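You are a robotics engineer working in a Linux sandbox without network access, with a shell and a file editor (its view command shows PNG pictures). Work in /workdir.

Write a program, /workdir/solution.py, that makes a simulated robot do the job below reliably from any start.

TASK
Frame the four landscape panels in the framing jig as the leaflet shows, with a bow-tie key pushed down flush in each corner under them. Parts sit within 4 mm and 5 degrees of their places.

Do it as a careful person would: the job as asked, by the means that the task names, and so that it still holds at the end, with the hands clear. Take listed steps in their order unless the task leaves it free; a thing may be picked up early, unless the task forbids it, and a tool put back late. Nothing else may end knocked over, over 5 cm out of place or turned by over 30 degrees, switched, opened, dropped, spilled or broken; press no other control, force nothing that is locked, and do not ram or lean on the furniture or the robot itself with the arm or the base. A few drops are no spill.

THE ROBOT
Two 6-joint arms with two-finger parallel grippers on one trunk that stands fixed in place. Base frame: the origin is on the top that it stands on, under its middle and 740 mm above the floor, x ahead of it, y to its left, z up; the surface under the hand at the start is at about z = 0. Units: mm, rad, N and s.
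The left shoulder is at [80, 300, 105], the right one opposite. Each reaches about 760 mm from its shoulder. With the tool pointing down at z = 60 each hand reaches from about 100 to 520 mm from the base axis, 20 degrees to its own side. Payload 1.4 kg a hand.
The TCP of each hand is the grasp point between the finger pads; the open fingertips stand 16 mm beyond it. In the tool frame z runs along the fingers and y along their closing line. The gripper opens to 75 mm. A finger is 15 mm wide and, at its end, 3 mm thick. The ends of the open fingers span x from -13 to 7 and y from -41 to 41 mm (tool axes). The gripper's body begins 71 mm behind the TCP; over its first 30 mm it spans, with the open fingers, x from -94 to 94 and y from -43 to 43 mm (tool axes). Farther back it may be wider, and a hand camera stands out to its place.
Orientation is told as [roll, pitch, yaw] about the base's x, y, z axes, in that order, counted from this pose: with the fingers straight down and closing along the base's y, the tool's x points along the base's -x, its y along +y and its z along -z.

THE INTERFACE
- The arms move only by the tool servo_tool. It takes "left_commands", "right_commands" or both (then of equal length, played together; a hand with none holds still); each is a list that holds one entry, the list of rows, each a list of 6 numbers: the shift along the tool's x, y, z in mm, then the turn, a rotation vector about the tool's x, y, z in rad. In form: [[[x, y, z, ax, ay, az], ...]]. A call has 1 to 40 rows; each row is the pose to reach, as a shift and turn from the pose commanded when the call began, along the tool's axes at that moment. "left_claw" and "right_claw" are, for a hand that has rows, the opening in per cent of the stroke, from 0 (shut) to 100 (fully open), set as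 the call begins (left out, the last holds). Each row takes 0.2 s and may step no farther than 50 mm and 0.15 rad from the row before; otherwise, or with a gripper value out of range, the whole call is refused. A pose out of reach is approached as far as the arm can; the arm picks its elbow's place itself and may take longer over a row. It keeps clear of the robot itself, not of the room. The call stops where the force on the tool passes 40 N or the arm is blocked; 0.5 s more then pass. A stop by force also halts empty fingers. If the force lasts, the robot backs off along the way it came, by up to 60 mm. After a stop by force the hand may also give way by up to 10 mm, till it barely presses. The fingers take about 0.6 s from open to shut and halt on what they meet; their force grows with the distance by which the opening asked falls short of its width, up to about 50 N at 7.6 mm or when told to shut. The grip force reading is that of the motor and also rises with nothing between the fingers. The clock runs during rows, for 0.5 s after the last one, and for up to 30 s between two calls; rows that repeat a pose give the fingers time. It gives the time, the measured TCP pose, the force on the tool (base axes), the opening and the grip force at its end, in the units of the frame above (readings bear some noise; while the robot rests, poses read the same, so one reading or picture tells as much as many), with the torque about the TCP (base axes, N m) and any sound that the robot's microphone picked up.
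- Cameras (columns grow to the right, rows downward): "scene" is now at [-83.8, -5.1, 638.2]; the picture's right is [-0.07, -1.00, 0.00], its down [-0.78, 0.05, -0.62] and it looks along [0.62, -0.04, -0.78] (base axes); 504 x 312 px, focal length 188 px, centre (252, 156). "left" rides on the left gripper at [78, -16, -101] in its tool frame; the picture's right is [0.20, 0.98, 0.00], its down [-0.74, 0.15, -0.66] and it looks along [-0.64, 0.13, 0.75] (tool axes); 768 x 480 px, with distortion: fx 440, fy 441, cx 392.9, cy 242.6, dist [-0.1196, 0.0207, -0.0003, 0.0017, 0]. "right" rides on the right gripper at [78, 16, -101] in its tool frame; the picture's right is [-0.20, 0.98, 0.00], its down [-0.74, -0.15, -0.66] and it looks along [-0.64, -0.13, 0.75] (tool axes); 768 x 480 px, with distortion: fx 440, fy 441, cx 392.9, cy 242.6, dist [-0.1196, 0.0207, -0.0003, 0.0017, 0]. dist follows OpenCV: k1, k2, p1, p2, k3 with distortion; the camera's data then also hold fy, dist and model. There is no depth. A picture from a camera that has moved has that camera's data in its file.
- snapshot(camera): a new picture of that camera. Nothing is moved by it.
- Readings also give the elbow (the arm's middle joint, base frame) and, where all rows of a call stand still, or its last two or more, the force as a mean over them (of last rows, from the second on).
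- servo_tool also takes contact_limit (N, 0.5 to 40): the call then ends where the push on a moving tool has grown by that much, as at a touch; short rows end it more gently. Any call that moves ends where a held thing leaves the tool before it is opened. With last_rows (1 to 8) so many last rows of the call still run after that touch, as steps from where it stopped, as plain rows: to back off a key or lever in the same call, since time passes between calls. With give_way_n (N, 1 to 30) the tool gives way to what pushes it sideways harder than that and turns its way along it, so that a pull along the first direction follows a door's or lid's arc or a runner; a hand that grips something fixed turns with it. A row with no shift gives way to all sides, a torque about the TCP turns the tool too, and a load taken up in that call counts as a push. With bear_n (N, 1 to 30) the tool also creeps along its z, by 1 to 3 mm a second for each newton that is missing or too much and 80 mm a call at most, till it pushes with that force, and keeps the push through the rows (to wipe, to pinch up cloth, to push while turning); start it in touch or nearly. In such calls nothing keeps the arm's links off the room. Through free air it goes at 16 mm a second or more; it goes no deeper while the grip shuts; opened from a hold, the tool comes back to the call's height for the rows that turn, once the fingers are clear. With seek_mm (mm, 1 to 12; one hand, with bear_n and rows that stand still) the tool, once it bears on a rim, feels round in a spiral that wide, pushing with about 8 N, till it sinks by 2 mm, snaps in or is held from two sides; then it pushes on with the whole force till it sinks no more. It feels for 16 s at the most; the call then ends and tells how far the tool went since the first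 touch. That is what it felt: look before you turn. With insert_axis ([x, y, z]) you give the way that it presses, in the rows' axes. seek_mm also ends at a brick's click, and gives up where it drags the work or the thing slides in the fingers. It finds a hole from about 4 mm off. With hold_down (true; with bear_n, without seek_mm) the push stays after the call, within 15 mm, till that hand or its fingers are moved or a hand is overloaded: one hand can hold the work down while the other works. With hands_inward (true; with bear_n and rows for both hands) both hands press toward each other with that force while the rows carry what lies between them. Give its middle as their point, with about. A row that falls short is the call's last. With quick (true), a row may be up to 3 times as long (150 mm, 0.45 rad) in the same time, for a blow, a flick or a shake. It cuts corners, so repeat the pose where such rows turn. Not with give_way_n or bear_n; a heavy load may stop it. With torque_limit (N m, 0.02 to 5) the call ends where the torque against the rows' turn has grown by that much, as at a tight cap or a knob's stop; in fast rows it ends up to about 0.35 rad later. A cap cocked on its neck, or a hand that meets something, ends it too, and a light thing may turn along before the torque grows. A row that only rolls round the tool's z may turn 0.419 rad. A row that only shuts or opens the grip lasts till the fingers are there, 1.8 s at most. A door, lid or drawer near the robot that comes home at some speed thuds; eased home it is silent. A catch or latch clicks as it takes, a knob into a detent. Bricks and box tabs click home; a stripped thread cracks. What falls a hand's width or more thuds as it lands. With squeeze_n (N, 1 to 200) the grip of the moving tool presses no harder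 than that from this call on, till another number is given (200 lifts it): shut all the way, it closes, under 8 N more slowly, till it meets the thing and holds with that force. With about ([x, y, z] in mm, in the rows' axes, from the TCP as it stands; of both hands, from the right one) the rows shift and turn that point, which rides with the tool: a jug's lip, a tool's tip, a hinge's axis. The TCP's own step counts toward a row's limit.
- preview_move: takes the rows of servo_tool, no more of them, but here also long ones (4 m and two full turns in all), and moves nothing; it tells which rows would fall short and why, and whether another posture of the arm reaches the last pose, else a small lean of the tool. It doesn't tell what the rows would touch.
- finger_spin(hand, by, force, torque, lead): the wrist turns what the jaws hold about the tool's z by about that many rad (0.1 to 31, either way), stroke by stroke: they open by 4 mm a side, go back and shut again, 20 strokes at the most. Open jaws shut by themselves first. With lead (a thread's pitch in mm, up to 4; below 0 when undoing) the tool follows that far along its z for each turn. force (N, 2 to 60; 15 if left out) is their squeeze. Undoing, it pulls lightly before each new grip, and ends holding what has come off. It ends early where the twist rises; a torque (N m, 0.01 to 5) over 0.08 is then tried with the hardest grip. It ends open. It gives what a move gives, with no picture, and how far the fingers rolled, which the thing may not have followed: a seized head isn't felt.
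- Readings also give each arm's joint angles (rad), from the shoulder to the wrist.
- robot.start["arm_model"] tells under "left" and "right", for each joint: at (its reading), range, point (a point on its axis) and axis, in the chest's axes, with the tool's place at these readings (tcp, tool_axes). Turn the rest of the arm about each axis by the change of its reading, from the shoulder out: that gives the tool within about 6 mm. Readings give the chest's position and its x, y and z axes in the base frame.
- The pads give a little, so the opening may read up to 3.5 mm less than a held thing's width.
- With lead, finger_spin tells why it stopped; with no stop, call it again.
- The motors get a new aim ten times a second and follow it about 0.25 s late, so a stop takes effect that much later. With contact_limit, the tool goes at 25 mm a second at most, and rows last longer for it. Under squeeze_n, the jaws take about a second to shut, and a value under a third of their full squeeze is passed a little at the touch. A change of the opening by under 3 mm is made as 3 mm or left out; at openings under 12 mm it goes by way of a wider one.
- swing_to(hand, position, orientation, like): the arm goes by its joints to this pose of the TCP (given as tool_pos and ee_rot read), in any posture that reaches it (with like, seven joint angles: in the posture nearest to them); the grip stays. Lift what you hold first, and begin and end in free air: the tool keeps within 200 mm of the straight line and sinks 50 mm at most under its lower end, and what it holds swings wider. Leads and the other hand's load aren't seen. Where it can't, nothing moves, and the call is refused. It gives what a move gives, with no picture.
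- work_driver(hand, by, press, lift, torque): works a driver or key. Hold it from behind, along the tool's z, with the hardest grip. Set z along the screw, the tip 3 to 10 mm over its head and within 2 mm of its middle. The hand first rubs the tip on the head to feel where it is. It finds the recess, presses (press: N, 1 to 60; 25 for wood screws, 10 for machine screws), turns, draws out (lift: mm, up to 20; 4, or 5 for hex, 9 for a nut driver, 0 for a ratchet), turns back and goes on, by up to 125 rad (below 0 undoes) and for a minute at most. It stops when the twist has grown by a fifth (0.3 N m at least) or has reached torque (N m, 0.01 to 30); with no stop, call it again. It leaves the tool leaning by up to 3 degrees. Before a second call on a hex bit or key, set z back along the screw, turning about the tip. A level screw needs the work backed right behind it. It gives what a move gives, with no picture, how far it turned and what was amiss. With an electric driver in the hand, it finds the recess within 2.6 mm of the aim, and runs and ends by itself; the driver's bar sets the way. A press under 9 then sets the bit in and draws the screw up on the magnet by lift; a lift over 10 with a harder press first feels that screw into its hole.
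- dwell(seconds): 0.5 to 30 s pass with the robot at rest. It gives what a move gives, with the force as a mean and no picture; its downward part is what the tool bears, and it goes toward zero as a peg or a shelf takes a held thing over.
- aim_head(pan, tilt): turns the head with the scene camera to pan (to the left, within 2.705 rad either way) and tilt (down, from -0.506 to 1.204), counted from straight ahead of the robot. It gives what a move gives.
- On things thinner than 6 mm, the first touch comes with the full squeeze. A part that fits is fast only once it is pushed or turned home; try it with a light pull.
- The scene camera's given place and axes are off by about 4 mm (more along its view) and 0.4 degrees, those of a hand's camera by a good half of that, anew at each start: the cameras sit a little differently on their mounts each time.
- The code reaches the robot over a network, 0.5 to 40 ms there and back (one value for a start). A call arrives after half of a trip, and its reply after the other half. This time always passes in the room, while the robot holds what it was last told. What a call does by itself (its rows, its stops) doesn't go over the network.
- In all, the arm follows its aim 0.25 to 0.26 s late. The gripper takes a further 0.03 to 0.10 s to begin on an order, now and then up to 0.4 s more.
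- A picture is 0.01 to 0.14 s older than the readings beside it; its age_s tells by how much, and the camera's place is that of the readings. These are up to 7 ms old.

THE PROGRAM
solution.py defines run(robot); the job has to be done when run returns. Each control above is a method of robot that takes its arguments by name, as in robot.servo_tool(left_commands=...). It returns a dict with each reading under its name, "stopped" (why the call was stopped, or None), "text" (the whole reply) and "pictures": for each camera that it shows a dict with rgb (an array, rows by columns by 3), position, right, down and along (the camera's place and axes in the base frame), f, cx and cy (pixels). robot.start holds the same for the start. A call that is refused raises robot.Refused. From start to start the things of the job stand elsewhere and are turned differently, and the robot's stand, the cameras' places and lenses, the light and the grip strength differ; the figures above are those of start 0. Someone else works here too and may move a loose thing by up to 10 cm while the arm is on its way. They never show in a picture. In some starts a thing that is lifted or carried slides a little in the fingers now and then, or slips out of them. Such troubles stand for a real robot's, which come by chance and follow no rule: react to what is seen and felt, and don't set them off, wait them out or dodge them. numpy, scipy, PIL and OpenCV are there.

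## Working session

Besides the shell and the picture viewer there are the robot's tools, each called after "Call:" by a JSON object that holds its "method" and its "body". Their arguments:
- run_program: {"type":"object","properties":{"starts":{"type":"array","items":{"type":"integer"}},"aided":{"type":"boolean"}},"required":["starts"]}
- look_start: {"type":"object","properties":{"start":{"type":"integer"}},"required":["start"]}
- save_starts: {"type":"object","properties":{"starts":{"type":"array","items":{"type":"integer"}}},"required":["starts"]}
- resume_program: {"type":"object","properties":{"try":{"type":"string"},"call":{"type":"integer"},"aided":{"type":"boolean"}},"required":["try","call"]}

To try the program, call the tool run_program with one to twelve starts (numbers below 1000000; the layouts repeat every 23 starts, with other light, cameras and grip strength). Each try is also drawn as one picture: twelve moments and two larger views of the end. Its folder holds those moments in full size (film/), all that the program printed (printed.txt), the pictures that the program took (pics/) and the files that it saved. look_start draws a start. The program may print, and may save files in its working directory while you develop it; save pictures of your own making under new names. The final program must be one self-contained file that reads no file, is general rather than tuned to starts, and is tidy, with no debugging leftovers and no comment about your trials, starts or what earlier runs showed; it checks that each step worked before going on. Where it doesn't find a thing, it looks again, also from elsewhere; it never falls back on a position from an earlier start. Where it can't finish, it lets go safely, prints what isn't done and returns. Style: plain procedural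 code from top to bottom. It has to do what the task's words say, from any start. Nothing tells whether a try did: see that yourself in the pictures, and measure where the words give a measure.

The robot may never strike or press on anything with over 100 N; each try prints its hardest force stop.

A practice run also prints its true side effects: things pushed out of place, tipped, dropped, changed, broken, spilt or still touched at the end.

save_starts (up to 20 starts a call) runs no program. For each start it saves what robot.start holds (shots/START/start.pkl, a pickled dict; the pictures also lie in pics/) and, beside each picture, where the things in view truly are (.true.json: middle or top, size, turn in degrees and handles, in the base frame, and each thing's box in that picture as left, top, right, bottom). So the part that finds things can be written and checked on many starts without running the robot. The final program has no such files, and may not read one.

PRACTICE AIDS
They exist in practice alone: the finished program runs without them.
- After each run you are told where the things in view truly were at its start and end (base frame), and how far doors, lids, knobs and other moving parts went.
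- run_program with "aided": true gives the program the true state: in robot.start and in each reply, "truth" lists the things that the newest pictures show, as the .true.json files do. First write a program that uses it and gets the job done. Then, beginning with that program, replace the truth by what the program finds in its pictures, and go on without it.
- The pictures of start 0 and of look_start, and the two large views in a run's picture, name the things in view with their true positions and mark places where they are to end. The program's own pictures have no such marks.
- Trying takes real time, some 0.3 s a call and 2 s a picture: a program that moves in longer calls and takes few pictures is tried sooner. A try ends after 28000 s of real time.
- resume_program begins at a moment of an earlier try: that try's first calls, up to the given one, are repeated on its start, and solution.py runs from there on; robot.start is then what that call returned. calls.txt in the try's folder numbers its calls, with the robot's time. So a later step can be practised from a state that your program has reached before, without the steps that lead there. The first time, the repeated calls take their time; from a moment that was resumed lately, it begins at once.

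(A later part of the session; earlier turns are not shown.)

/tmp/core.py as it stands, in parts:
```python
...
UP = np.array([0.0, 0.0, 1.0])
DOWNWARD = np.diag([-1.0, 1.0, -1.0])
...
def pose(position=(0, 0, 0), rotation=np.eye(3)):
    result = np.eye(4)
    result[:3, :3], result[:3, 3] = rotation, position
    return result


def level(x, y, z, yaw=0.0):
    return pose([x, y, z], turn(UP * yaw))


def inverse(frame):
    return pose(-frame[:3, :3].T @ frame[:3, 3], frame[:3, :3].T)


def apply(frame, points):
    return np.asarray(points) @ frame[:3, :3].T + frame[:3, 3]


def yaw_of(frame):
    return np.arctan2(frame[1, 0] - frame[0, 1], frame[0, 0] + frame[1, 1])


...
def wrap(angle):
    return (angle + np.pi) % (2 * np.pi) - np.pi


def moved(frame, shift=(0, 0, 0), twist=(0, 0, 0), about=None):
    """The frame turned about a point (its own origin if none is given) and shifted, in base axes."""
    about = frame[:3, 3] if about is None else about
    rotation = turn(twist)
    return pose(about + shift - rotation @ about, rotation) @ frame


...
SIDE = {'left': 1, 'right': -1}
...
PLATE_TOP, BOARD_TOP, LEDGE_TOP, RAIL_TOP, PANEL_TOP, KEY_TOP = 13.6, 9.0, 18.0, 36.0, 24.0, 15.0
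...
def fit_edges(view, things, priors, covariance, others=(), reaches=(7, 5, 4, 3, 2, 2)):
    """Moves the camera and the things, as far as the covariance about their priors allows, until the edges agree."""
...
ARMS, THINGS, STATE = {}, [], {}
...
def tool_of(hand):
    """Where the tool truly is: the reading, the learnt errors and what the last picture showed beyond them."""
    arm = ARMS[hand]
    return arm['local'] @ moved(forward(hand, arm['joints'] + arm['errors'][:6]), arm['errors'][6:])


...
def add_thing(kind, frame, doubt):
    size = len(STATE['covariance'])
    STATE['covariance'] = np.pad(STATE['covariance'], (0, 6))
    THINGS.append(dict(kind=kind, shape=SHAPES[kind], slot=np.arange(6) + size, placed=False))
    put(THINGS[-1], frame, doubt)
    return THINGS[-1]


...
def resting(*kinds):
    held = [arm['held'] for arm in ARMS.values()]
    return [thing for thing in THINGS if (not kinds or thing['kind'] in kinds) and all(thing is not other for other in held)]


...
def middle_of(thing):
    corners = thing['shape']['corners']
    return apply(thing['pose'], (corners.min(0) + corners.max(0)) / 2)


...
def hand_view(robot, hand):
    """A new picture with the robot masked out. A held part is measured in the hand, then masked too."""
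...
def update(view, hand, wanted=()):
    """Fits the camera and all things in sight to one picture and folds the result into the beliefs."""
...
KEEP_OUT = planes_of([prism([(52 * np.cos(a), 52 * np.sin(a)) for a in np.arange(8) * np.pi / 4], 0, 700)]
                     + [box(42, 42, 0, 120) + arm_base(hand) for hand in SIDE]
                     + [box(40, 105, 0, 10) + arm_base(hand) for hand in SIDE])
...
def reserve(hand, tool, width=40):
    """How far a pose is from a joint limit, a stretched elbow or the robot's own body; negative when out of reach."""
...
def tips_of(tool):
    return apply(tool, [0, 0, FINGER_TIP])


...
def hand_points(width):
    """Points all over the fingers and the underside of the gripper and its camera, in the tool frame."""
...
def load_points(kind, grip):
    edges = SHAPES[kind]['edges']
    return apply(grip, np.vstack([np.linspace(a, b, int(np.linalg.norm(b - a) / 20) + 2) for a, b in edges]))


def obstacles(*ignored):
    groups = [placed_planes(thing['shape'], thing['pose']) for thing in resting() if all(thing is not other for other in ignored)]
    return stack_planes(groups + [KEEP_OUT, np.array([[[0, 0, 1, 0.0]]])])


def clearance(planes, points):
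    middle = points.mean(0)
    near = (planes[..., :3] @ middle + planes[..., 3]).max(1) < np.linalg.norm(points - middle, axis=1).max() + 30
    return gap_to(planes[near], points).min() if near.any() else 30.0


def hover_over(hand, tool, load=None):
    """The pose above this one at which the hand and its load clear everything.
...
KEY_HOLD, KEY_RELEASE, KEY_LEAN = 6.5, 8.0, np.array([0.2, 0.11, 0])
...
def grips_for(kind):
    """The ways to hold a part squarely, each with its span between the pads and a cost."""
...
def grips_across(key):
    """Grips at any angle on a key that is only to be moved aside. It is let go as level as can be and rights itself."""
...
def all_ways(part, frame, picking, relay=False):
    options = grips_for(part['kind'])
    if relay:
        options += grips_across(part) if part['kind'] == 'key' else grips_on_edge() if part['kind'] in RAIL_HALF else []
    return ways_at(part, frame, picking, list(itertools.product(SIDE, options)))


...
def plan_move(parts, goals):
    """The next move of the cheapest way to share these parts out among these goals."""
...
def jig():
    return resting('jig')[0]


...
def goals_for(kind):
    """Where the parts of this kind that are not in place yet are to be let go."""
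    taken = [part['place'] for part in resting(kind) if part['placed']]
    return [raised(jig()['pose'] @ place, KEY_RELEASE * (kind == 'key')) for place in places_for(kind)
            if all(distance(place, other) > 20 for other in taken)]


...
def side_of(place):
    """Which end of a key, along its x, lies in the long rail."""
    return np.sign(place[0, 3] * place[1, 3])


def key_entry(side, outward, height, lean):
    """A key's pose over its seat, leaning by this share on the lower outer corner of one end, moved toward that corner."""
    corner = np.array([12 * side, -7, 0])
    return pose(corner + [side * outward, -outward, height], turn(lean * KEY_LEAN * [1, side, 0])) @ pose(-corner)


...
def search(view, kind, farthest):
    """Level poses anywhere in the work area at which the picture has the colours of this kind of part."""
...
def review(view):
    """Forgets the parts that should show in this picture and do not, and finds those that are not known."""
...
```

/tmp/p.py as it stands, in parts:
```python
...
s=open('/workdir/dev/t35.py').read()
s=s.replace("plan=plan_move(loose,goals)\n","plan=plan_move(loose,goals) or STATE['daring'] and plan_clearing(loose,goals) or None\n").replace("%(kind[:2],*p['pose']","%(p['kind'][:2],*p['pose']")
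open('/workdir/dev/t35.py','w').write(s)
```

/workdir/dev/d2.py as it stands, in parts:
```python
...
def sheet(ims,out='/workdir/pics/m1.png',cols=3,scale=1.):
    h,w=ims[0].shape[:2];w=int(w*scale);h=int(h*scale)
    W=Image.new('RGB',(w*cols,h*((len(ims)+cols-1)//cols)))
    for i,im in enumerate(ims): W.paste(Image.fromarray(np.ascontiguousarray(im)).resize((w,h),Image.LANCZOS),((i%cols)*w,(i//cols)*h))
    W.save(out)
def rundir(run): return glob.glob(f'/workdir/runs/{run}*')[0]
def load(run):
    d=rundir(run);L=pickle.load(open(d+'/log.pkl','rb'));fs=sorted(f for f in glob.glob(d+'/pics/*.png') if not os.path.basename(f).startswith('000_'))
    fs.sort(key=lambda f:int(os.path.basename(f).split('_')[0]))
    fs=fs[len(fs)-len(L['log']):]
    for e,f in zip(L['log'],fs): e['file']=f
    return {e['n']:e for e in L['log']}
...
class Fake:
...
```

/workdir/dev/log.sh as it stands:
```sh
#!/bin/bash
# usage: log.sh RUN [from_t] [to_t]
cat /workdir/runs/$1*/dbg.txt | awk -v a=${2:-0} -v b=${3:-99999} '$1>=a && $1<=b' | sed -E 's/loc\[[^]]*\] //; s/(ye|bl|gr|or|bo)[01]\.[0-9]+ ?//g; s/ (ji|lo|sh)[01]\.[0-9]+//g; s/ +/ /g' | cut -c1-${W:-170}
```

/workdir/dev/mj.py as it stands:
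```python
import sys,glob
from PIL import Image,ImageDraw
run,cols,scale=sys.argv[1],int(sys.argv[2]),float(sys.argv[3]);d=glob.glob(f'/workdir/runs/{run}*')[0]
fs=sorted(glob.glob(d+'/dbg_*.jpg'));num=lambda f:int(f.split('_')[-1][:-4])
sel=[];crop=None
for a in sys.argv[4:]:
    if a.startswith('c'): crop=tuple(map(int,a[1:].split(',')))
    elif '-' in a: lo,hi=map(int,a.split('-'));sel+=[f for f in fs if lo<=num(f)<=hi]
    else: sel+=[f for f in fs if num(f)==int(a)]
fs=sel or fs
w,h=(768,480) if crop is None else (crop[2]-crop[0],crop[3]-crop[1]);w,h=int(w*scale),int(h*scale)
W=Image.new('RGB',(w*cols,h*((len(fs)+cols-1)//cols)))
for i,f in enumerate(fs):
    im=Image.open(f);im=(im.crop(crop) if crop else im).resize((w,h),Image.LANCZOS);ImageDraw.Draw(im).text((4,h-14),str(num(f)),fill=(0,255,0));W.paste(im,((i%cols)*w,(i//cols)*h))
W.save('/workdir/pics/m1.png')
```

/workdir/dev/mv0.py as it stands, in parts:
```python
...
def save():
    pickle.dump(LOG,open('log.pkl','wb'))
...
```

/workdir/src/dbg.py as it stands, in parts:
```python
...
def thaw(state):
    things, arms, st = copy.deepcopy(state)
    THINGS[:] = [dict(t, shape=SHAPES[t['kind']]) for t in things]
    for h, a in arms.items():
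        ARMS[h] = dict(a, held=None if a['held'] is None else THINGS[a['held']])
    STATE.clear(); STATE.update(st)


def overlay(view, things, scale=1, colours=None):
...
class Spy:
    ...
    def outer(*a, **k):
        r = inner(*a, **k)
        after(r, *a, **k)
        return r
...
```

```bash
cd /workdir && wc -l dev/e2*.py dev/e3*.py && cat dev/e32.py && cat dev/d2.py && ls runs | sed 's/_start.*//' | uniq -c | tr '\n' ';'
```

```text
   42 dev/e20.py
    6 dev/e21.py
   30 dev/e22.py
   18 dev/e30.py
   70 dev/e31.py
   54 dev/e32.py
  220 total

WATCHDOG = 900
def experiment(robot):
    begin(robot)
    for hand in SIDE:
        park(robot, hand)
    seed = int(abs(robot.start['left_tool_pos'][0] * 10 + robot.start['right_tool_pos'][2] * 1000))
    rng = np.random.default_rng(seed)
    out = []
    width = [20, 40, 75][seed % 3]
    def limits(hand, tool):
        j = joints_for(hand, tool)
        return -1 if j is None else min((j - JOINT_LOW).min(), (JOINT_HIGH - j).min(), (j[2] - 0.40) / 2)
    for hand in SIDE:
        side = SIDE[hand]
        travel(robot, hand, tool_pose([330, 100 * side, 150], -0.5 * side), width)
        arm = ARMS[hand]
        t0 = time.time()
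        n = 0
        while time.time() - t0 < 110:
            mode = n % 3
            z = rng.uniform(10, 130) if rng.random() < 0.5 else rng.uniform(10, 40)
            roll = rng.uniform(-0.4, 0.4) * (rng.random() < 0.5)
            if mode == 0:
                az = rng.uniform(-1.2, 1.2)
                way = np.array([np.cos(az), np.sin(az), 0])
                a = arm_base(hand) + 220 * way + z * UP; b = arm_base(hand) + 40 * way + z * UP
                yaw, pitch = az + rng.uniform(-2, 2), rng.uniform(-0.3, 0.8)
            elif mode == 1:
                y = rng.uniform(-60, 220) * -side
                a = np.array([260, y, z]); b = np.array([0, y + rng.uniform(-40, 40), z])
                yaw, pitch = -side * 1.3 + rng.uniform(-1.9, 1.9), rng.uniform(-0.7, 0.7)
            else:
                y = rng.uniform(180, 330) * -side
                a = np.array([215, y - 25 * np.sign(y), z]); b = np.array([60, y, z])
                yaw, pitch = -side * 1.5 + rng.uniform(-0.9, 0.9), rng.uniform(-0.8, -0.2)
            A, B = (tool_pose(p, yaw, pitch) @ pose(rotation=turn([roll, 0, 0])) for p in (a, b))
            steps = straight(A, B, 4)
            ok = [limits(hand, s) > 0.02 for s in [A] + steps]
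            k = ok.index(False) - 1 if False in ok else len(steps)
            if k < 12:
                continue
            B = steps[k - 1]
            j0, j1 = joints_for(hand, arm['command']), joints_for(hand, A)
            poses = [forward(hand, j) for j in np.linspace(j0, j1, 5)[1:]] + [B]
            rows = [inverse(arm['command']) @ p for p in poses]
            try:
                r = robot.robot.preview_move(**{hand + '_commands': [[np.r_[s[:3, 3], turn_of(s)].tolist() for s in rows]]})
            except robot.Refused as e:
                say('refused', e); continue
            out.append((hand, A, B, r['text'], mode, width, ARMS['left' if hand == 'right' else 'right']['joints'])); n += 1
        park(robot, hand)
    pickle.dump(out, open('scan.pkl', 'wb'))
    say(len(out), {k: v for k, v in r.items()})
import json,sys,glob,os
exec(open('/tmp/core.py').read());exec(open('/workdir/src/dbg.py').read())
def true_things(tr):
    out=[]
    for t in tr:
        k=KIND.get(t['name'].split()[0])
        if k and 'leaflet' not in t['name'] and ('board' in t['name'] or k!='board'):
            T=level(*t['centre'],np.radians(t['yaw']))@pose([0,0,-t['size'][2]/2]);out.append(dict(kind=k,shape=SHAPES[k],pose=T,tilt=t.get('tilt',0)))
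    return out
def sheet(ims,out='/workdir/pics/m1.png',cols=3,scale=1.):
    h,w=ims[0].shape[:2];w=int(w*scale);h=int(h*scale)
    W=Image.new('RGB',(w*cols,h*((len(ims)+cols-1)//cols)))
    for i,im in enumerate(ims): W.paste(Image.fromarray(np.ascontiguousarray(im)).resize((w,h),Image.LANCZOS),((i%cols)*w,(i//cols)*h))
    W.save(out)
def rundir(run): return glob.glob(f'/workdir/runs/{run}*')[0]
def load(run):
    d=rundir(run);L=pickle.load(open(d+'/log.pkl','rb'));fs=sorted(f for f in glob.glob(d+'/pics/*.png') if not os.path.basename(f).startswith('000_'))
    fs.sort(key=lambda f:int(os.path.basename(f).split('_')[0]))
    fs=fs[len(fs)-len(L['log']):]
    for e,f in zip(L['log'],fs): e['file']=f
    return {e['n']:e for e in L['log']}
def pic_of(e): return dict(e['pic'],rgb=np.array(Image.open(e['file']).convert('RGB')))
class Fake:
    def __init__(s,e): s.e=e
    def snapshot(s,camera): return dict(pictures={camera:pic_of(s.e)})
      1 002;      1 004;      1 005;      1 006;      2 007;      1 008;      3 009;      2 010;     10 011;      1 012;      1 013;      1 014;      1 015;      1 016;      2 017;      2 018;      1 019;      1 020;      1 021;      1 022;      1 023;      1 024;     12 025;      1 026;      3 027;     12 028;      4 029;     12 030;     12 031;
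```

```bash
cd /workdir && cat > dev/t60.py <<'E'
exec(open('/workdir/dev/d2.py').read())
# free-distance fits of keys about to be picked
import re
out=[]
for run in sys.argv[1:]:
    L=load(run);lines=open(rundir(run)+'/dbg.txt').read().splitlines()
    groups=[];cur=None
    for l in lines:
        if 'PLAN' in l: cur=[] if 'PLAN key' in l else None;at=l
        elif 'picked' in l and cur is not None: groups.append((at,cur[:-1]));cur=None
        elif ' look ' in l and cur is not None: cur.append(int(l.split()[2]))
    for at,ns in groups:
        txt=[]
        for n in ns:
            e=L[n];thaw(e['state']);hand=e['camera']
            view=hand_view(Fake(e),hand)
            loose=[t for t in resting('key') if not t['placed']]
            key=min(loose,key=lambda t:np.linalg.norm(middle_of(t)-tips_of(tool_of(hand))))
            tr=[u for u in e['truth'] if u['name'].startswith('bow')]
            if not tr: continue
            u=min(tr,key=lambda u:np.linalg.norm(np.array(u['centre'])-middle_of(key)))
            if u['tilt']>3: break
            update(view,hand,[key]);eye=view['pose'][:3,3]
            ray=middle_of(key)-eye;fits=[]
            for dz in (-9,0,9):
                t=dict(key,pose=moved(key['pose'],ray*dz/ray[2]))
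                cov=np.diag(np.r_[np.zeros(6),2,2,2,0.01,0.01,0.1]**2);cov[6:9,6:9]+=np.outer(ray,ray)*0.05**2
                fit_edges(dict(view),[t],[view['pose'],t['pose']],cov,[o for o in resting() if o is not key],(5,4,3,2,2,2));fits.append(t)
            b=max(fits,key=lambda t:t['agreement'])
            out.append((run,n,np.linalg.norm(ray),ray[2],middle_of(key)[2]-u['centre'][2]-.3,middle_of(b)[2]-u['centre'][2]-.3,b['agreement']))
            txt.append('#%d d%.0f bel%.1f fit%.1f a%.2f'%(n,out[-1][2],*out[-1][4:]))
        print(run,at.split()[0],'p'+re.search(r'pitch (\d+)',at)[1],' | '.join(txt),flush=True)
pickle.dump(out,open('/tmp/t60_%s.pkl'%sys.argv[1],'wb'))
E
export OMP_NUM_THREADS=1; (python3 dev/t60.py 031_start0 031_start10 031_start11 031_start13 031_start14 031_start15 > /tmp/a.txt 2>&1 &) ; python3 dev/t60.py 031_start16 031_start19 031_start2 031_start4 031_start5 > /tmp/b.txt 2>&1; sleep 20; cat /tmp/a.txt /tmp/b.txt | cut -c5-200
```

```text
start0 413.3 p26 #246 d190 bel0.2 fit1.4 a0.83 | #250 d151 bel0.5 fit1.2 a0.78 | #252 d151 bel0.5 fit1.7 a0.77 | #256 d143 bel0.5 fit2.0 a0.71
start0 559.3 p26 #328 d197 bel0.4 fit1.9 a0.85 | #332 d153 bel0.2 fit1.3 a0.82 | #335 d151 bel0.2 fit1.6 a0.77 | #339 d143 bel0.2 fit2.0 a0.70
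start0 711.0 p9 #410 d195 bel-0.0 fit-2.3 a0.87 | #414 d156 bel0.2 fit-1.6 a0.83 | #417 d144 bel0.2 fit-2.1 a0.79
start0 819.8 p17 #473 d199 bel0.2 fit-1.3 a0.81 | #476 d156 bel0.2 fit-1.4 a0.73 | #480 d144 bel0.2 fit-0.9 a0.81
start0 880.5 p34 #509 d197 bel-0.3 fit-1.6 a0.84 | #512 d150 bel0.2 fit-1.2 a0.81 | #516 d143 bel0.2 fit-0.8 a0.85
start0 941.8 p9 #547 d185 bel2.0 fit3.0 a0.89 | #551 d158 bel0.7 fit1.7 a0.91 | #554 d143 bel0.7 fit2.4 a0.89
start10 312.0 p26 #181 d196 bel0.2 fit1.4 a0.86 | #185 d147 bel0.2 fit0.2 a0.86 | #187 d149 bel0.2 fit0.1 a0.86 | #191 d142 bel0.2 fit0.5 a0.86
start10 377.8 p0 #216 d193 bel0.3 fit1.3 a0.90 | #219 d155 bel0.2 fit0.7 a0.83 | #223 d140 bel0.2 fit1.4 a0.60
start10 442.3 p1 #254 d188 bel0.1 fit1.2 a0.81 | #257 d155 bel0.0 fit0.5 a0.81 | #260 d136 bel0.0 fit0.5 a0.81
start10 472.0 p26 #272 d194 bel0.8 fit1.6 a0.85 | #275 d151 bel0.2 fit1.3 a0.79 | #277 d149 bel0.2 fit0.8 a0.78 | #281 d143 bel0.2 fit1.0 a0.74
start10 605.9 p23 #342 d206 bel0.3 fit7.1 a0.75 | #345 d158 bel0.2 fit3.6 a0.82 | #349 d144 bel0.2 fit2.7 a0.72
start10 650.5 p26 #363 d195 bel0.9 fit0.5 a0.85 | #367 d150 bel0.2 fit0.6 a0.70 | #369 d149 bel0.2 fit0.8 a0.73 | #373 d141 bel0.2 fit0.9 a0.67
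start11 457.8 p0 #275 d183 bel0.0 fit2.3 a0.83 | #278 d150 bel0.2 fit1.8 a0.87 | #280 d150 bel0.2 fit1.7 a0.90 | #284 d135 bel0.2 fit1.2 a0.87
start11 535.0 p26 #320 d178 bel0.9 fit2.1 a0.74 | #324 d144 bel0.9 fit1.8 a0.77 | #328 d136 bel0.9 fit1.6 a0.77
start11 590.1 p32 #357 d196 bel0.9 fit2.2 a0.74 | #361 d156 bel1.0 fit4.6 a0.75 | #365 d142 bel1.0 fit2.6 a0.80
start11 667.8 p9 #388 d188 bel1.4 fit4.5 a0.88 | #391 d152 bel0.2 fit4.8 a0.80 | #395 d140 bel0.2 fit2.4 a0.72
start11 840.4 p26 #479 d196 bel0.2 fit0.2 a0.85 | #483 d143 bel0.2 fit1.8 a0.89 | #487 d137 bel0.2 fit2.4 a0.62
start11 1010.2 p0 #544 d181 bel-0.1 fit-0.2 a0.76 | #547 d150 bel-0.2 fit0.1 a0.76 | #550 d132 bel-0.2 fit-0.1 a0.79
start11 1065.1 p9 #568 d188 bel0.2 fit4.4 a0.91 | #571 d148 bel0.2 fit2.4 a0.89 | #574 d135 bel0.2 fit2.5 a0.91
start11 1248.7 p9 #646 d181 bel-0.4 fit-9.1 a0.82 | #649 d150 bel-0.4 fit-4.9 a0.78 | #651 d150 bel-0.4 fit-4.0 a0.83 | #654 d135 bel-0.4 fit-3.0 a0.80
start13 348.3 p26 #198 d195 bel0.3 fit-0.2 a0.85 | #202 d151 bel0.2 fit0.3 a0.83 | #206 d141 bel0.2 fit0.1 a0.80
start13 402.8 p26 #233 d190 bel0.5 fit1.4 a0.84 | #237 d149 bel0.3 fit1.2 a0.75 | #241 d142 bel0.3 fit1.2 a0.83
start13 471.3 p123 
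start13 505.4 p0 #294 d176 bel0.1 fit0.6 a0.86 | #298 d151 bel0.2 fit0.5 a0.87 | #301 d154 bel0.2 fit0.4 a0.90 | #304 d140 bel0.2 fit0.3 a0.85
start13 590.2 p53 
start13 657.9 p26 #379 d196 bel-0.0 fit-0.2 a0.86 | #382 d149 bel0.2 fit0.7 a0.78 | #385 d142 bel0.2 fit0.2 a0.74
start14 341.2 p26 #196 d188 bel0.0 fit-0.4 a0.86 | #200 d149 bel0.3 fit0.0 a0.78 | #204 d141 bel0.3 fit0.2 a0.74
start14 403.9 p26 #236 d190 bel0.1 fit-1.0 a0.71 | #239 d149 bel0.4 fit-0.9 a0.84 | #241 d150 bel0.4 fit0.5 a0.64 | #244 d142 bel0.4 fit-0.5 a0.70
start14 478.8 p34 #282 d188 bel0.3 fit1.3 a0.85 | #285 d147 bel0.3 fit1.1 a0.79 | #289 d143 bel0.3 fit1.0 a0.81
start14 598.1 p9 #353 d192 bel1.4 fit-0.2 a0.89 | #357 d154 bel0.2 fit-0.0 a0.74 | #361 d141 bel0.2 fit-0.2 a0.69
start14 668.8 p40 #388 d194 bel0.8 fit-0.2 a0.76 | #391 d146 bel0.2 fit0.4 a0.78 | #393 d145 bel0.2 fit0.8 a0.77 | #397 d137 bel0.2 fit1.1 a0.79
start14 701.9 p9 #410 d193 bel0.7 fit3.0 a0.87 | #413 d158 bel0.2 fit2.3 a0.84 | #417 d142 bel0.2 fit2.3 a0.89
start15 332.3 p26 #190 d187 bel-0.1 fit0.3 a0.86 | #194 d150 bel-0.1 fit0.4 a0.83 | #198 d140 bel-0.1 fit0.4 a0.82
start15 419.7 p26 #240 d188 bel0.2 fit-1.0 a0.88 | #243 d148 bel-0.3 fit-0.4 a0.87 | #247 d140 bel-0.3 fit-0.5 a0.87
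start15 475.3 p9 #276 d194 bel-0.4 fit-1.4 a0.72 | #280 d152 bel0.2 fit-1.1 a0.66 | #284 d140 bel0.2 fit-0.8 a0.65
start15 545.2 p31 #317 d202 bel-0.2 fit15.8 a0.76 | #320 d157 bel0.2 fit-6.3 a0.86 | #324 d137 bel0.2 fit14.9 a0.76
start15 586.5 p0 
start16 334.8 p26 #185 d196 bel0.5 fit-0.1 a0.85 | #188 d146 bel0.2 fit0.4 a0.86 | #192 d138 bel0.2 fit0.7 a0.86
start16 384.8 p0 #217 d188 bel-5.1 fit1.7 a0.88 | #221 d156 bel-8.8 fit0.9 a0.90 | #223 d152 bel-8.8 fit1.3 a0.90 | #227 d139 bel-8.8 fit0.4 a0.88
start16 455.7 p26 #261 d183 bel-0.6 fit-1.9 a0.85 | #265 d145 bel0.2 fit-1.8 a0.71 | #269 d138 bel0.2 fit-0.2 a0.80
start16 522.6 p0 #301 d186 bel-0.1 fit-0.5 a0.86 | #305 d156 bel0.4 fit-0.7 a0.89 | #309 d141 bel0.4 fit-0.4 a0.84
start19 339.5 p26 #194 d191 bel0.4 fit-0.3 a0.86 | #198 d153 bel0.2 fit0.0 a0.75 | #201 d144 bel0.2 fit0.5 a0.80
start19 395.7 p26 #228 d198 bel-8.8 fit2.4 a0.86 | #231 d152 bel-8.8 fit0.9 a0.86 | #235 d145 bel-8.8 fit1.2 a0.85
start19 465.1 p0 #272 d185 bel0.4 fit3.1 a0.89 | #275 d156 bel0.3 fit2.3 a0.85 | #279 d143 bel0.3 fit2.9 a0.84
start2 319.6 p26 #179 d202 bel0.1 fit0.6 a0.86 | #183 d154 bel0.2 fit-0.2 a0.73 | #187 d148 bel0.2 fit0.6 a0.85
start2 376.7 p26 #212 d191 bel1.2 fit0.7 a0.75 | #216 d157 bel0.3 fit1.2 a0.84 | #218 d155 bel0.3 fit1.2 a0.83 | #222 d147 bel0.3 fit1.9 a0.78
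start2 438.4 p9 #249 d193 bel-0.1 fit0.0 a0.89 | #253 d159 bel0.1 fit-0.9 a0.82 | #256 d147 bel0.1 fit-0.9 a0.72
start2 517.4 p11 #291 d195 bel0.0 fit0.5 a0.71 | #295 d164 bel0.1 fit0.1 a0.86 | #298 d144 bel0.1 fit0.2 a0.77
start2 552.4 p0 #312 d190 bel0.6 fit-0.4 a0.75 | #315 d159 bel0.2 fit-0.1 a0.81 | #319 d145 bel0.2 fit0.3 a0.73
start2 677.1 p0 #377 d197 bel0.2 fit-1.0 a0.86 | #380 d159 bel0.2 fit-1.0 a0.88 | #383 d144 bel0.2 fit-1.1 a0.87
start2 785.2 p0 #440 d197 bel0.2 fit-1.3 a0.86 | #443 d159 bel0.2 fit-1.0 a0.91 | #446 d145 bel0.2 fit-1.4 a0.84
start4 324.5 p9 #187 d190 bel-0.0 fit1.6 a0.71 | #191 d159 bel-0.3 fit1.0 a0.72 | #195 d146 bel-0.3 fit-1.7 a0.64
start4 451.2 p26 #262 d201 bel0.0 fit0.9 a0.85 | #266 d155 bel0.2 fit1.2 a0.79 | #270 d146 bel0.2 fit1.6 a0.80
start4 512.4 p9 #298 d192 bel-0.4 fit0.8 a0.76 | #302 d160 bel-0.2 fit-2.4 a0.87 | #306 d147 bel-0.2 fit-1.9 a0.86
start4 569.0 p26 #334 d201 bel-0.2 fit0.5 a0.86 | #337 d154 bel0.2 fit0.9 a0.87 | #340 d146 bel0.2 fit0.9 a0.83
start4 614.7 p12 #366 d192 bel0.0 fit1.6 a0.64 | #370 d160 bel0.2 fit1.0 a0.87 | #373 d140 bel0.2 fit1.3 a0.74
start4 651.9 p34 #386 d200 bel0.9 fit-0.2 a0.84 | #389 d154 bel0.2 fit0.3 a0.85 | #392 d146 bel0.2 fit0.3 a0.80
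start5 315.9 p26 #179 d191 bel0.1 fit-0.8 a0.86 | #183 d151 bel0.3 fit-0.6 a0.84 | #187 d143 bel0.3 fit-0.2 a0.80
start5 374.2 p26 #213 d188 bel0.0 fit-1.6 a0.80 | #217 d151 bel0.1 fit0.1 a0.83 | #221 d144 bel0.1 fit0.1 a0.80
start5 442.0 p9 #253 d183 bel0.3 fit1.6 a0.77 | #257 d148 bel0.3 fit0.0 a0.86 | #260 d134 bel0.3 fit-0.0 a0.82
start5 506.1 p9 #290 d186 bel0.5 fit0.7 a0.87 | #294 d155 bel0.3 fit0.2 a0.89 | #297 d142 bel0.3 fit0.9 a0.84
```

```bash
cd /workdir && python3 dev/mj.py 031_start11 4 1.3 c250,150,550,480 646 649 651 654 && cp pics/m1.png pics/m2.png && python3 dev/mj.py 031_start15 4 1.3 c250,150,550,480 317 320 324 335 && python3 -c "
from PIL import Image
a=Image.open('/workdir/pics/m2.png');b=Image.open('/workdir/pics/m1.png');W=Image.new('RGB',(a.width,a.height*2));W.paste(a,(0,0));W.paste(b,(0,a.height));W.save('/workdir/pics/m1.png')"; W=150 dev/log.sh 031_start11 1219 1290 | tail -22
```

```text
1219.7 PLAN key [ 184. -300.] right final [ 156. -179.] pitch 9 cost 6.7 open 42
1219.7 PRINT there is no way for the right arm
1219.7 PLAN key [ 184. -300.] right final [ 156. -179.] pitch 9 cost 10.3 open 42
1219.7 PRINT there is no way for the right arm
1219.7 PLAN key [ 184. -300.] right relay [135. 50.] pitch 26 cost 10.7 open 42
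1219.7 PRINT there is no way for the right arm
1219.7 PLAN key [ 184. -300.] right relay [135. 50.] pitch 17 cost 10.7 open 42
1219.7 PRINT there is no way for the right arm
1219.7 PLAN key [ 184. -300.] right final [ 156. -179.] pitch 9 cost 10.8 open 42
1219.7 PRINT there is no way for the right arm
1219.7 PLAN key [ 184. -300.] left relay [135. 50.] pitch 34 cost 11.7 open 42
1248.7 look 642 l ke0.77
1248.7 DONE key 3 call 642
1248.7 PLAN key [ 189. -315.] right final [ 156. -179.] pitch 9 cost 11.4 open 42
1266.0 look 646 r ke0.68
1270.0 look 649 r ke0.80
1272.7 look 651 r ke0.81
1276.5 look 654 r ke0.81
1279.5 look 657 r | held 0.87
1279.5 picked w 23.1 grip err [-0.2 0.1 0.0 -0.1 0.0 -0.0]
1283.9 look 659 r | held 0.84 off[-0.6 2.4 47.8 -0.1 0.1 -0.4]
1287.4 look 661 r | held 0.85 off[-1.6 0.9 20.9 11.7 6.0 0.6] TRUE[-0.8 -1.8 23.9 t13 y2]
```

View /workdir/pics/m1.png

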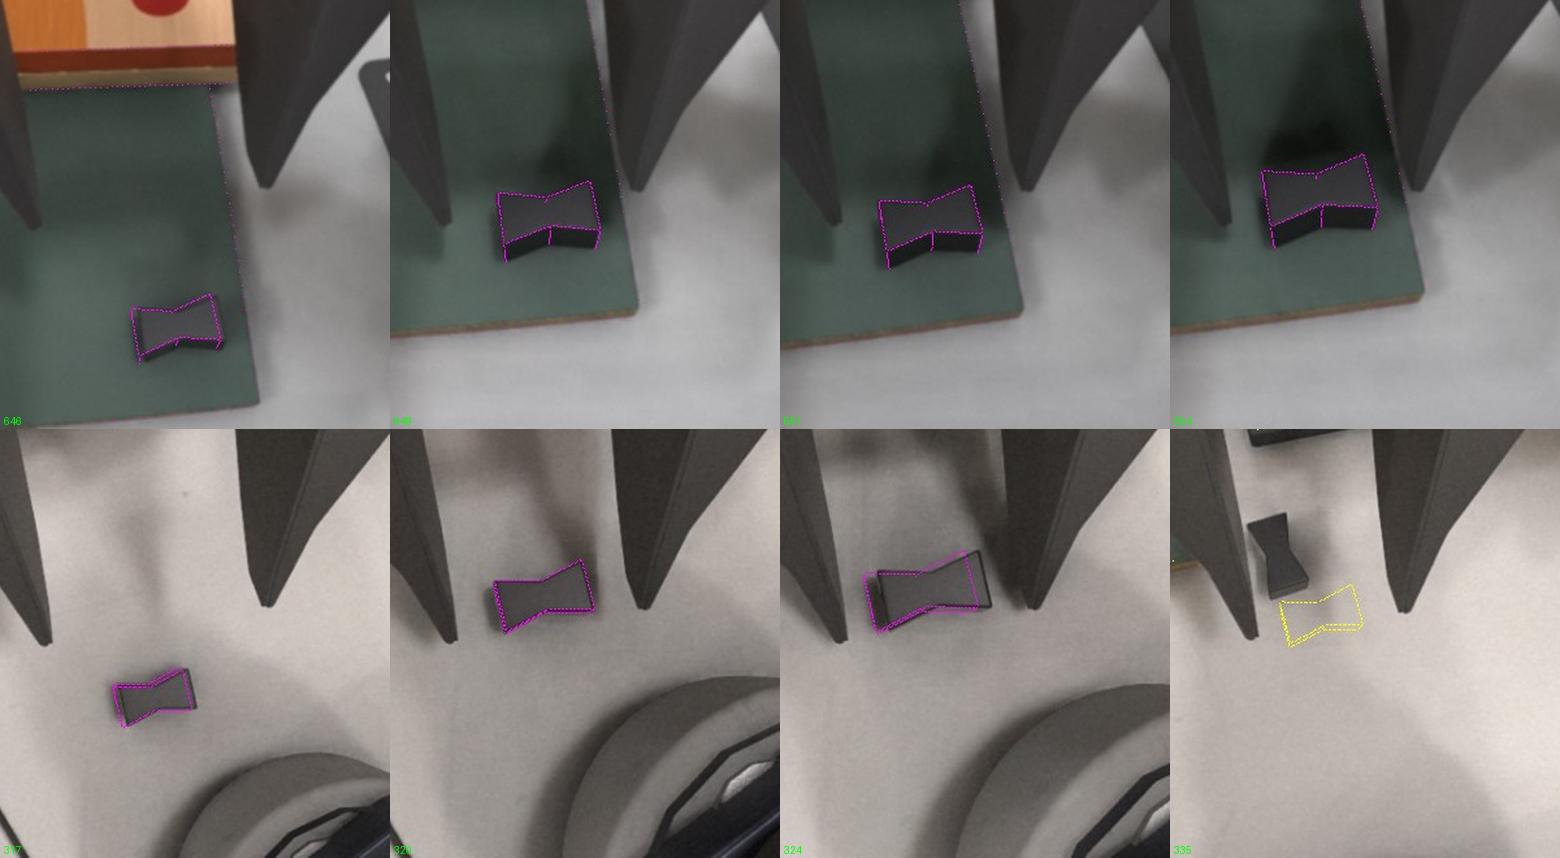

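```bash
cd /workdir && cat > dev/t61.py <<'E'
exec(open('/workdir/dev/d2.py').read())
for d in sorted(glob.glob('/workdir/runs/031*')+glob.glob('/workdir/runs/028*')):
    L=pickle.load(open(d+'/log.pkl','rb'))['log']
    tb={}
    for e in L:
        for u in e['truth'] or []:
            if 'board' in u['name']: tb[u['name']]=u
    txt=[]
    idx=[i for i,e in enumerate(L) if e['camera']=='scene'][0]+1
    done=[i for i,e in enumerate(L) if e['state'][2]['surveyed']][0]
    for i in (idx,done,len(L)-1):
        bs=[t for t in L[i]['state'][0] if t['kind']=='board'];s=''
        for u in tb.values():
            if not bs: continue
            b=min(bs,key=lambda t:np.linalg.norm(t['pose'][:2,3]-u['centre'][:2]))
            s+=' (%.0f %.0f %.0f)'%(*(b['pose'][:2,3]-u['centre'][:2]),np.degrees(wrap(4*(yaw_of(b['pose'])-np.radians(u['yaw']))))/4)+('*' if abs(wrap(2*(yaw_of(b['pose'])-np.radians(u['yaw']))))>1.5 else '')
        txt.append(s)
    print(d[-11:],' |'.join(txt),[u['size'] for u in tb.values()][:1])
E
python3 dev/t61.py
```

```text
/028_start0  (7 -11 3) (1 -2 -0) | (-1 -1 -0) (8 -1 -1) | (-2 -2 -0) (6 -0 -1) [[290.0, 310.0, 9.0]]
028_start10  (2 3 0) (2 -1 0) | (2 -1 0) (-5 0 1) | (2 0 0) (-5 1 1) [[290.0, 310.0, 9.0]]
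028_start11  (8 -1 1) (-4 1 0) | (-1 0 -1) (1 2 -0) | (-2 1 -0) (-1 4 -0) [[290.0, 310.0, 9.0]]
028_start12  (2 -5 0) (1 4 -0) | (-5 -2 -1) (2 -0 -1) | (-4 -2 -1) (-1 1 -0) [[290.0, 310.0, 9.0]]
028_start13  (-7 14 2) (-7 4 -0) | (1 -1 -0) (5 -11 -0) | (1 -0 -0) (4 2 -0) [[290.0, 310.0, 9.0]]
028_start19  (3 10 1) (-9 4 0) | (5 4 1) (-4 6 1) | (3 4 0) (-5 10 0) [[290.0, 310.0, 9.0]]
028_start21  (11 -7 7) (1 -1 -0) | (5 0 -1) (10 1 -0) | (6 -0 -1) (9 2 -0) [[290.0, 310.0, 9.0]]
/028_start3  (-7 7 0) (-5 1 -0) | (-0 -0 -0) (-2 -9 0) | (-2 -1 -0) (-2 -0 -0) [[290.0, 310.0, 9.0]]
/028_start6  (5 2 2) (-0 2 -0) | (3 5 0) (-5 5 1) | (5 4 0) (-3 16 0) [[290.0, 310.0, 9.0]]
/028_start7  (-1 -6 -0) (-3 -0 -0) | (0 -2 -1) (11 7 -1) | (2 -1 -1) (8 1 -1) [[290.0, 310.0, 9.0]]
/028_start8  (7 9 0) (6 1 0) | (-5 4 -0) (-7 4 -0) | (-6 1 -0) (-7 3 -0) [[290.0, 310.0, 9.0]]
/028_start9  (6 5 -0) (-0 2 -0) | (5 -0 -1) (16 7 -1) | (8 -2 -1) (11 -0 -0) [[290.0, 310.0, 9.0]]
/031_start0  (16 -15 9) (0 -2 -0) | (-0 -4 -0) (9 -1 -1) | (-2 -2 0) (7 2 -1) [[290.0, 310.0, 9.0]]
/031_start1  (4 -8 1) (4 -6 -0) | (-6 -9 -2) (10 -5 -1) | (-7 -8 -2) (9 -6 -1) [[290.0, 310.0, 9.0]]
031_start10  (1 3 0) (2 -1 0) | (3 -0 1) (-4 -12 1) | (2 -1 0) (-6 2 1) [[290.0, 310.0, 9.0]]
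031_start11  (7 -3 0) (-4 1 0) | (-1 -1 -0) (2 1 -0) | (-3 -6 -0) (-0 3 -0) [[290.0, 310.0, 9.0]]
031_start13  (-8 14 2) (-7 4 -0) | (2 -3 0) (5 -12 -0) | (1 -3 -0) (3 -0 -0) [[290.0, 310.0, 9.0]]
031_start14  (15 -2 4) (-1 -3 -0) | (-4 -2 0) (-5 -0 0) | (-4 -1 -0) (-5 2 -0) [[290.0, 310.0, 9.0]]
031_start15  (4 0 0) (1 -5 -0) | (-3 -3 -0) (7 -3 -1) | (-1 -4 -0) (8 -2 -1) [[290.0, 310.0, 9.0]]
031_start16  (12 51 11)* (-2 -6 0) | (12 51 11)* (6 -2 0) | (-8 -13 -0)* (5 -2 -0) [[290.0, 310.0, 9.0]]
031_start19  (-5 10 1) (-9 4 0) | (4 4 1) (-6 4 1) | (2 3 0) (-5 4 1) [[290.0, 310.0, 9.0]]
/031_start2  (16 -6 -0) (5 4 1) | (-11 -4 -0) (-6 -3 -0) | (-12 -3 -1) (-7 -2 -0) [[290.0, 310.0, 9.0]]
/031_start4  (-3 5 -0)* (4 5 0) | (0 9 -0)* (17 1 -1) | (25 8 -1)* (13 2 -0) [[290.0, 310.0, 9.0]]
/031_start5  (6 4 1) (-7 5 0) | (10 -1 1) (-2 1 1) | (9 -0 1) (-2 2 1) [[290.0, 310.0, 9.0]]
```

```bash
cd /workdir && W=150 dev/log.sh 031_start0 1000 1200 | head -24; cat > dev/t62.py <<'E'
exec(open('/workdir/dev/d2.py').read())
# why is there no way to a key: RUN:n x y
run,n=sys.argv[1].split(':');L=load(run);e=L[int(n)];thaw(e['state']);hand=e['camera']
view=hand_view(Fake(e),hand);update(view,hand);review(view)
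key=min(resting('key'),key=lambda t:np.linalg.norm(t['pose'][:2,3]-[float(a) for a in sys.argv[2:4]]))
print('key',middle_of(key),key['pose'][:3,:3].round(2).tolist(),[(u['centre'],u['yaw'],u['tilt']) for u in e['truth'] if 'bow' in u['name']])
print({h:(np.degrees(a['errors'][:6]),a['errors'][6:]) for h,a in ARMS.items()})
im=overlay(view,resting());sheet([im[::-1,::-1]],cols=1)
for d in (0,3):
    STATE['daring']=d;rows=[]
    for o in grips_for('key')+grips_across(key):
        tool=key['pose']@inverse(o['grip'])
        for h in SIDE:
            r=reserve(h,tool,o['span']+15)
            if r>-0.1:
                pts=apply(tool,hand_points(o['span']+7));pl=obstacles(key)
                rows.append((r,h,round(np.degrees(yaw_of(tool[:3,:3]@DOWNWARD))),'zz %.2f'%tool[2,2],'span %.0f'%o['span'],'cl %.1f %.1f keep %.1f'%(clearance(pl,pts),clearance(pl,pts+15*UP),clearance(KEEP_OUT,pts)),hover_over(h,tool,load_points('key',o['grip'])) is not None,'cost %.1f'%o['cost']))
    for r in sorted(rows,key=lambda r:-r[0])[:12]: print(d,'%.2f'%r[0],*r[1:])
    print(d,'takes',len(all_ways(key,key['pose'],True,True)))
E

```

```text
1003.9 look 580 l 
1003.9 PRINT there is no way to move the key part as it seems to lie
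1020.4 look 583 r 
1020.4 PRINT there is no way to move the key part as it seems to lie
1036.8 look 586 l 
1036.8 PRINT there is no way to move the key part as it seems to lie
1053.6 look 589 r 
1053.6 PRINT there is no way to move the key part as it seems to lie
1057.0 look 591 r 
1057.0 PRINT there is no way to move the key part as it seems to lie
1060.5 look 593 r 
1060.5 PRINT there is no way to move the key part as it seems to lie
1063.8 look 595 r 
1063.8 PRINT there is no way to move the key part as it seems to lie
1067.2 look 597 r 
1067.2 PRINT there is no way to move the key part as it seems to lie
1083.7 look 600 l 
1083.7 PRINT there is no way to move the key part as it seems to lie
1101.7 look 604 r 
1101.7 PRINT there is no way to move the key part as it seems to lie
1105.2 look 606 r 
1105.2 PRINT there is no way to move the key part as it seems to lie
1108.6 look 608 r 
1108.6 PRINT there is no way to move the key part as it seems to lie
```

```bash
cd /workdir && python3 dev/t62.py 031_start0:586 162 295
```

```text
key [166.8  292.82  11.91] [[-0.9, 0.01, -0.43], [-0.01, -1.0, -0.0], [-0.43, 0.0, 0.9]] [([402.0, -191.0, 24.0], 48.0, 0), ([161.0, 290.0, 11.0], 180.0, 27), ([171.0, -68.0, 24.0], 48.0, 0)]
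{'left': (array([ 0.99,  0.63, -1.13, -1.89,  2.3 ,  0.14]), array([-5.06, -1.01, -0.09])), 'right': (array([-0.85,  0.5 , -0.35,  1.36, -1.14, -2.09]), array([ 5.79, -0.87, -0.14]))}
0 0.25 left 45 zz -0.85 span 29 cl 0.1 15.1 keep 23.8 True cost 7.2
0 0.21 left 34 zz -0.85 span 27 cl 0.0 15.0 keep 27.1 True cost 6.8
0 0.18 left 56 zz -0.85 span 31 cl 0.1 15.1 keep 20.7 True cost 6.5
0 0.18 left 34 zz -0.92 span 27 cl 0.0 15.0 keep 13.6 True cost 5.2
0 0.17 left 45 zz -0.92 span 29 cl 0.1 15.1 keep 13.3 True cost 5.8
0 0.14 left 22 zz -0.85 span 23 cl 0.1 13.4 keep 25.5 True cost 6.3
0 0.12 left 34 zz -0.98 span 27 cl 0.0 14.9 keep 3.6 True cost 3.9
0 0.10 left 68 zz -0.85 span 31 cl 0.1 15.1 keep 19.3 True cost 5.5
0 0.10 left 56 zz -0.92 span 31 cl 0.1 15.1 keep 13.3 True cost 5.3
0 0.10 left 22 zz -0.92 span 23 cl 0.0 12.9 keep 18.0 True cost 4.6
0 0.09 left 11 zz -0.85 span 19 cl 1.2 13.4 keep 25.9 True cost 5.7
0 0.06 left 45 zz -0.98 span 29 cl 0.1 14.9 keep 3.6 True cost 4.6
0 takes 0
3 0.26 left 45 zz -0.85 span 29 cl -2.9 12.1 keep 23.8 True cost 7.2
3 0.20 left 34 zz -0.85 span 27 cl -1.5 12.0 keep 24.1 True cost 6.8
3 0.19 left 56 zz -0.85 span 31 cl -2.9 12.1 keep 20.7 True cost 6.5
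3 0.18 left 34 zz -0.92 span 27 cl -2.2 12.1 keep 13.6 True cost 5.2
3 0.18 left 45 zz -0.92 span 29 cl -2.9 12.1 keep 11.2 True cost 5.8
3 0.14 left 22 zz -0.85 span 23 cl -0.4 12.0 keep 24.1 True cost 6.3
3 0.12 left 34 zz -0.98 span 27 cl -2.5 12.4 keep 1.1 True cost 3.9
3 0.11 left 68 zz -0.85 span 31 cl -2.9 12.1 keep 19.3 True cost 5.5
3 0.11 left 56 zz -0.92 span 31 cl -2.9 12.1 keep 10.8 True cost 5.3
3 0.10 left 22 zz -0.92 span 23 cl -0.8 12.0 keep 17.6 True cost 4.6
3 0.09 left 11 zz -0.85 span 19 cl -0.2 12.0 keep 25.9 True cost 5.7
3 0.07 left 45 zz -0.98 span 29 cl -2.5 12.4 keep 1.1 True cost 4.6
3 takes 6
```

View /workdir/pics/m1.png

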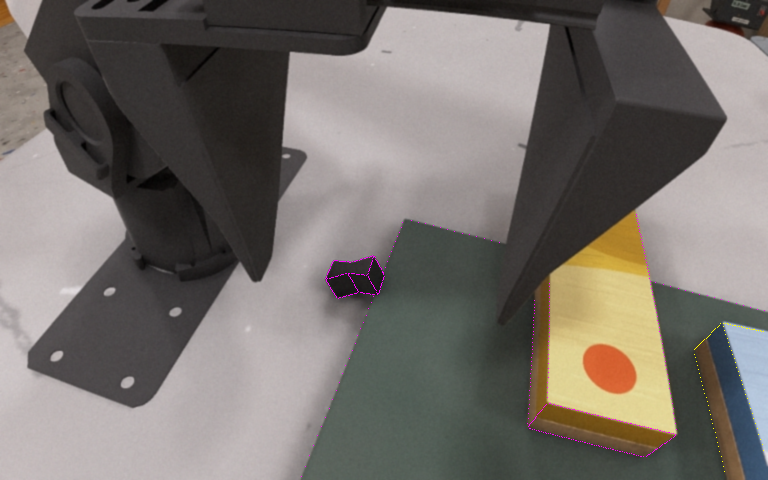

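```bash
cd /workdir && cat >> dev/t62.py <<'E'
    t0=time.time();p=plan_move([key],goals_for('key'));print('plan',p and (p['hand'],p['final'],p['cost'],p['goal'][:3,3]),time.time()-t0)
    takes=all_ways(key,key['pose'],True,True);leaves=[w for g in goals_for('key') for w in all_ways(key,g,False)]
    print('leaves',len(leaves),[g[:3,3] for g in goals_for('key')])
E
python3 dev/t62.py 031_start0:586 162 295 | grep -v "^[03] 0"
```

```text
key [166.8  292.82  11.91] [[-0.9, 0.01, -0.43], [-0.01, -1.0, -0.0], [-0.43, 0.0, 0.9]] [([402.0, -191.0, 24.0], 48.0, 0), ([161.0, 290.0, 11.0], 180.0, 27), ([171.0, -68.0, 24.0], 48.0, 0)]
{'left': (array([ 0.99,  0.63, -1.13, -1.89,  2.3 ,  0.14]), array([-5.06, -1.01, -0.09])), 'right': (array([-0.85,  0.5 , -0.35,  1.36, -1.14, -2.09]), array([ 5.79, -0.87, -0.14]))}
0 takes 0
plan None 0.44867849349975586
leaves 0 [array([ 180.36, -204.96,   24.99])]
3 takes 6
plan None 0.503171443939209
leaves 0 [array([ 180.36, -204.96,   24.99])]
```

```bash
cd /workdir && cat > dev/t63.py <<'E'
exec(open('/workdir/dev/d2.py').read())
run,n=sys.argv[1].split(':');L=load(run);e=L[int(n)];thaw(e['state']);STATE['daring']=0;STATE['failed']=[]
key=[k for k in resting('key') if not k['placed']] or [add_thing('key',level(150,0,0),np.ones(6))];key=key[0]
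for g in goals_for('key'):
  pl=obstacles(key);print(g[:3,3])
  for h in SIDE:
    for o in grips_for('key')[::3]:
        entry=g@pose([0,0,-KEY_RELEASE])@key_entry(side_of(inverse(jig()['pose'])@g),0,KEY_TOP-1,1);s=''
        for f in (g,entry):
            tool=f@inverse(o['grip']);pts=apply(tool,hand_points(31));hv=hover_over(h,tool,load_points('key',o['grip']))
            s+=' | zz %.2f r %.2f cl %.1f %.1f keep %.1f hover %s'%(tool[2,2],reserve(h,tool,39),clearance(pl,pts),clearance(pl,pts+15*UP),clearance(KEEP_OUT,pts),hv is not None)
        if reserve(h,g@inverse(o['grip']),39)>-0.15: print(h,round(np.degrees(yaw_of((g@inverse(o['grip']))[:3,:3]@DOWNWARD))),s)
E
python3 dev/t63.py 031_start0:586; python3 dev/t63.py 031_start11:642
```

```text
[ 180.36 -204.97   24.99]
left 47  | zz -0.99 r 0.03 cl 0.3 3.4 keep 23.7 hover False | zz -0.99 r -1.00 cl -0.8 4.3 keep 19.0 hover False
left 47  | zz -1.00 r -0.05 cl 0.3 3.1 keep 12.7 hover False | zz -0.97 r -1.00 cl -1.4 2.5 keep 2.4 hover False
left -133  | zz -0.90 r 0.17 cl 0.2 4.1 keep 34.6 hover True | zz -0.96 r -1.00 cl -0.4 6.3 keep 32.9 hover True
left -133  | zz -0.82 r 0.29 cl 0.1 4.4 keep 46.1 hover True | zz -0.91 r -1.00 cl 0.5 7.0 keep 42.8 hover True
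right 47  | zz -0.99 r 0.07 cl 0.3 3.4 keep 23.7 hover True | zz -0.99 r -0.06 cl -0.8 4.3 keep 19.0 hover True
right 47  | zz -1.00 r -0.04 cl 0.3 3.1 keep 12.7 hover True | zz -0.97 r -0.19 cl -1.4 2.5 keep 2.4 hover True
[ 156.38 -179.3    25.31]
left 39  | zz -0.99 r 0.11 cl -0.0 3.6 keep 24.4 hover True | zz -0.99 r -1.00 cl -0.3 4.0 keep 12.3 hover True
left 39  | zz -1.00 r 0.06 cl -0.1 2.9 keep 13.1 hover True | zz -0.97 r -1.00 cl -1.9 2.2 keep -1.9 hover False
left 39  | zz -0.99 r -0.05 cl -1.1 2.8 keep -1.1 hover False | zz -0.93 r -1.00 cl -18.4 -5.9 keep -18.4 hover False
left -141  | zz -0.99 r 0.04 cl -1.9 3.0 keep 14.1 hover True | zz -0.99 r -1.00 cl -2.4 4.0 keep 1.8 hover True
left -141  | zz -0.95 r 0.19 cl -0.1 3.8 keep 25.7 hover True | zz -0.99 r -1.00 cl -1.5 5.4 keep 16.3 hover True
left -141  | zz -0.90 r 0.28 cl -0.2 4.2 keep 34.9 hover True | zz -0.96 r -1.00 cl -0.8 6.0 keep 28.6 hover True
left -141  | zz -0.82 r 0.35 cl -0.2 4.5 keep 40.9 hover True | zz -0.91 r -0.02 cl 1.0 6.6 keep 38.4 hover True
right 39  | zz -0.99 r 0.21 cl -0.0 3.6 keep 24.4 hover True | zz -0.99 r 0.03 cl -0.3 4.0 keep 12.3 hover True
right 39  | zz -1.00 r 0.12 cl -0.1 2.9 keep 13.1 hover True | zz -0.97 r -0.06 cl -1.9 2.2 keep -1.9 hover True
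right 39  | zz -0.99 r 0.03 cl -1.1 2.8 keep -1.1 hover True | zz -0.93 r -0.15 cl -18.4 -5.9 keep -18.4 hover True
right 39  | zz -0.96 r -0.06 cl -13.2 -2.2 keep -13.2 hover True | zz -0.87 r -0.20 cl -26.9 -21.4 keep -26.9 hover True
right 39  | zz -0.90 r -0.14 cl -18.6 -18.6 keep -18.6 hover True | zz -0.79 r -0.19 cl -28.4 -28.4 keep -28.4 hover False
```

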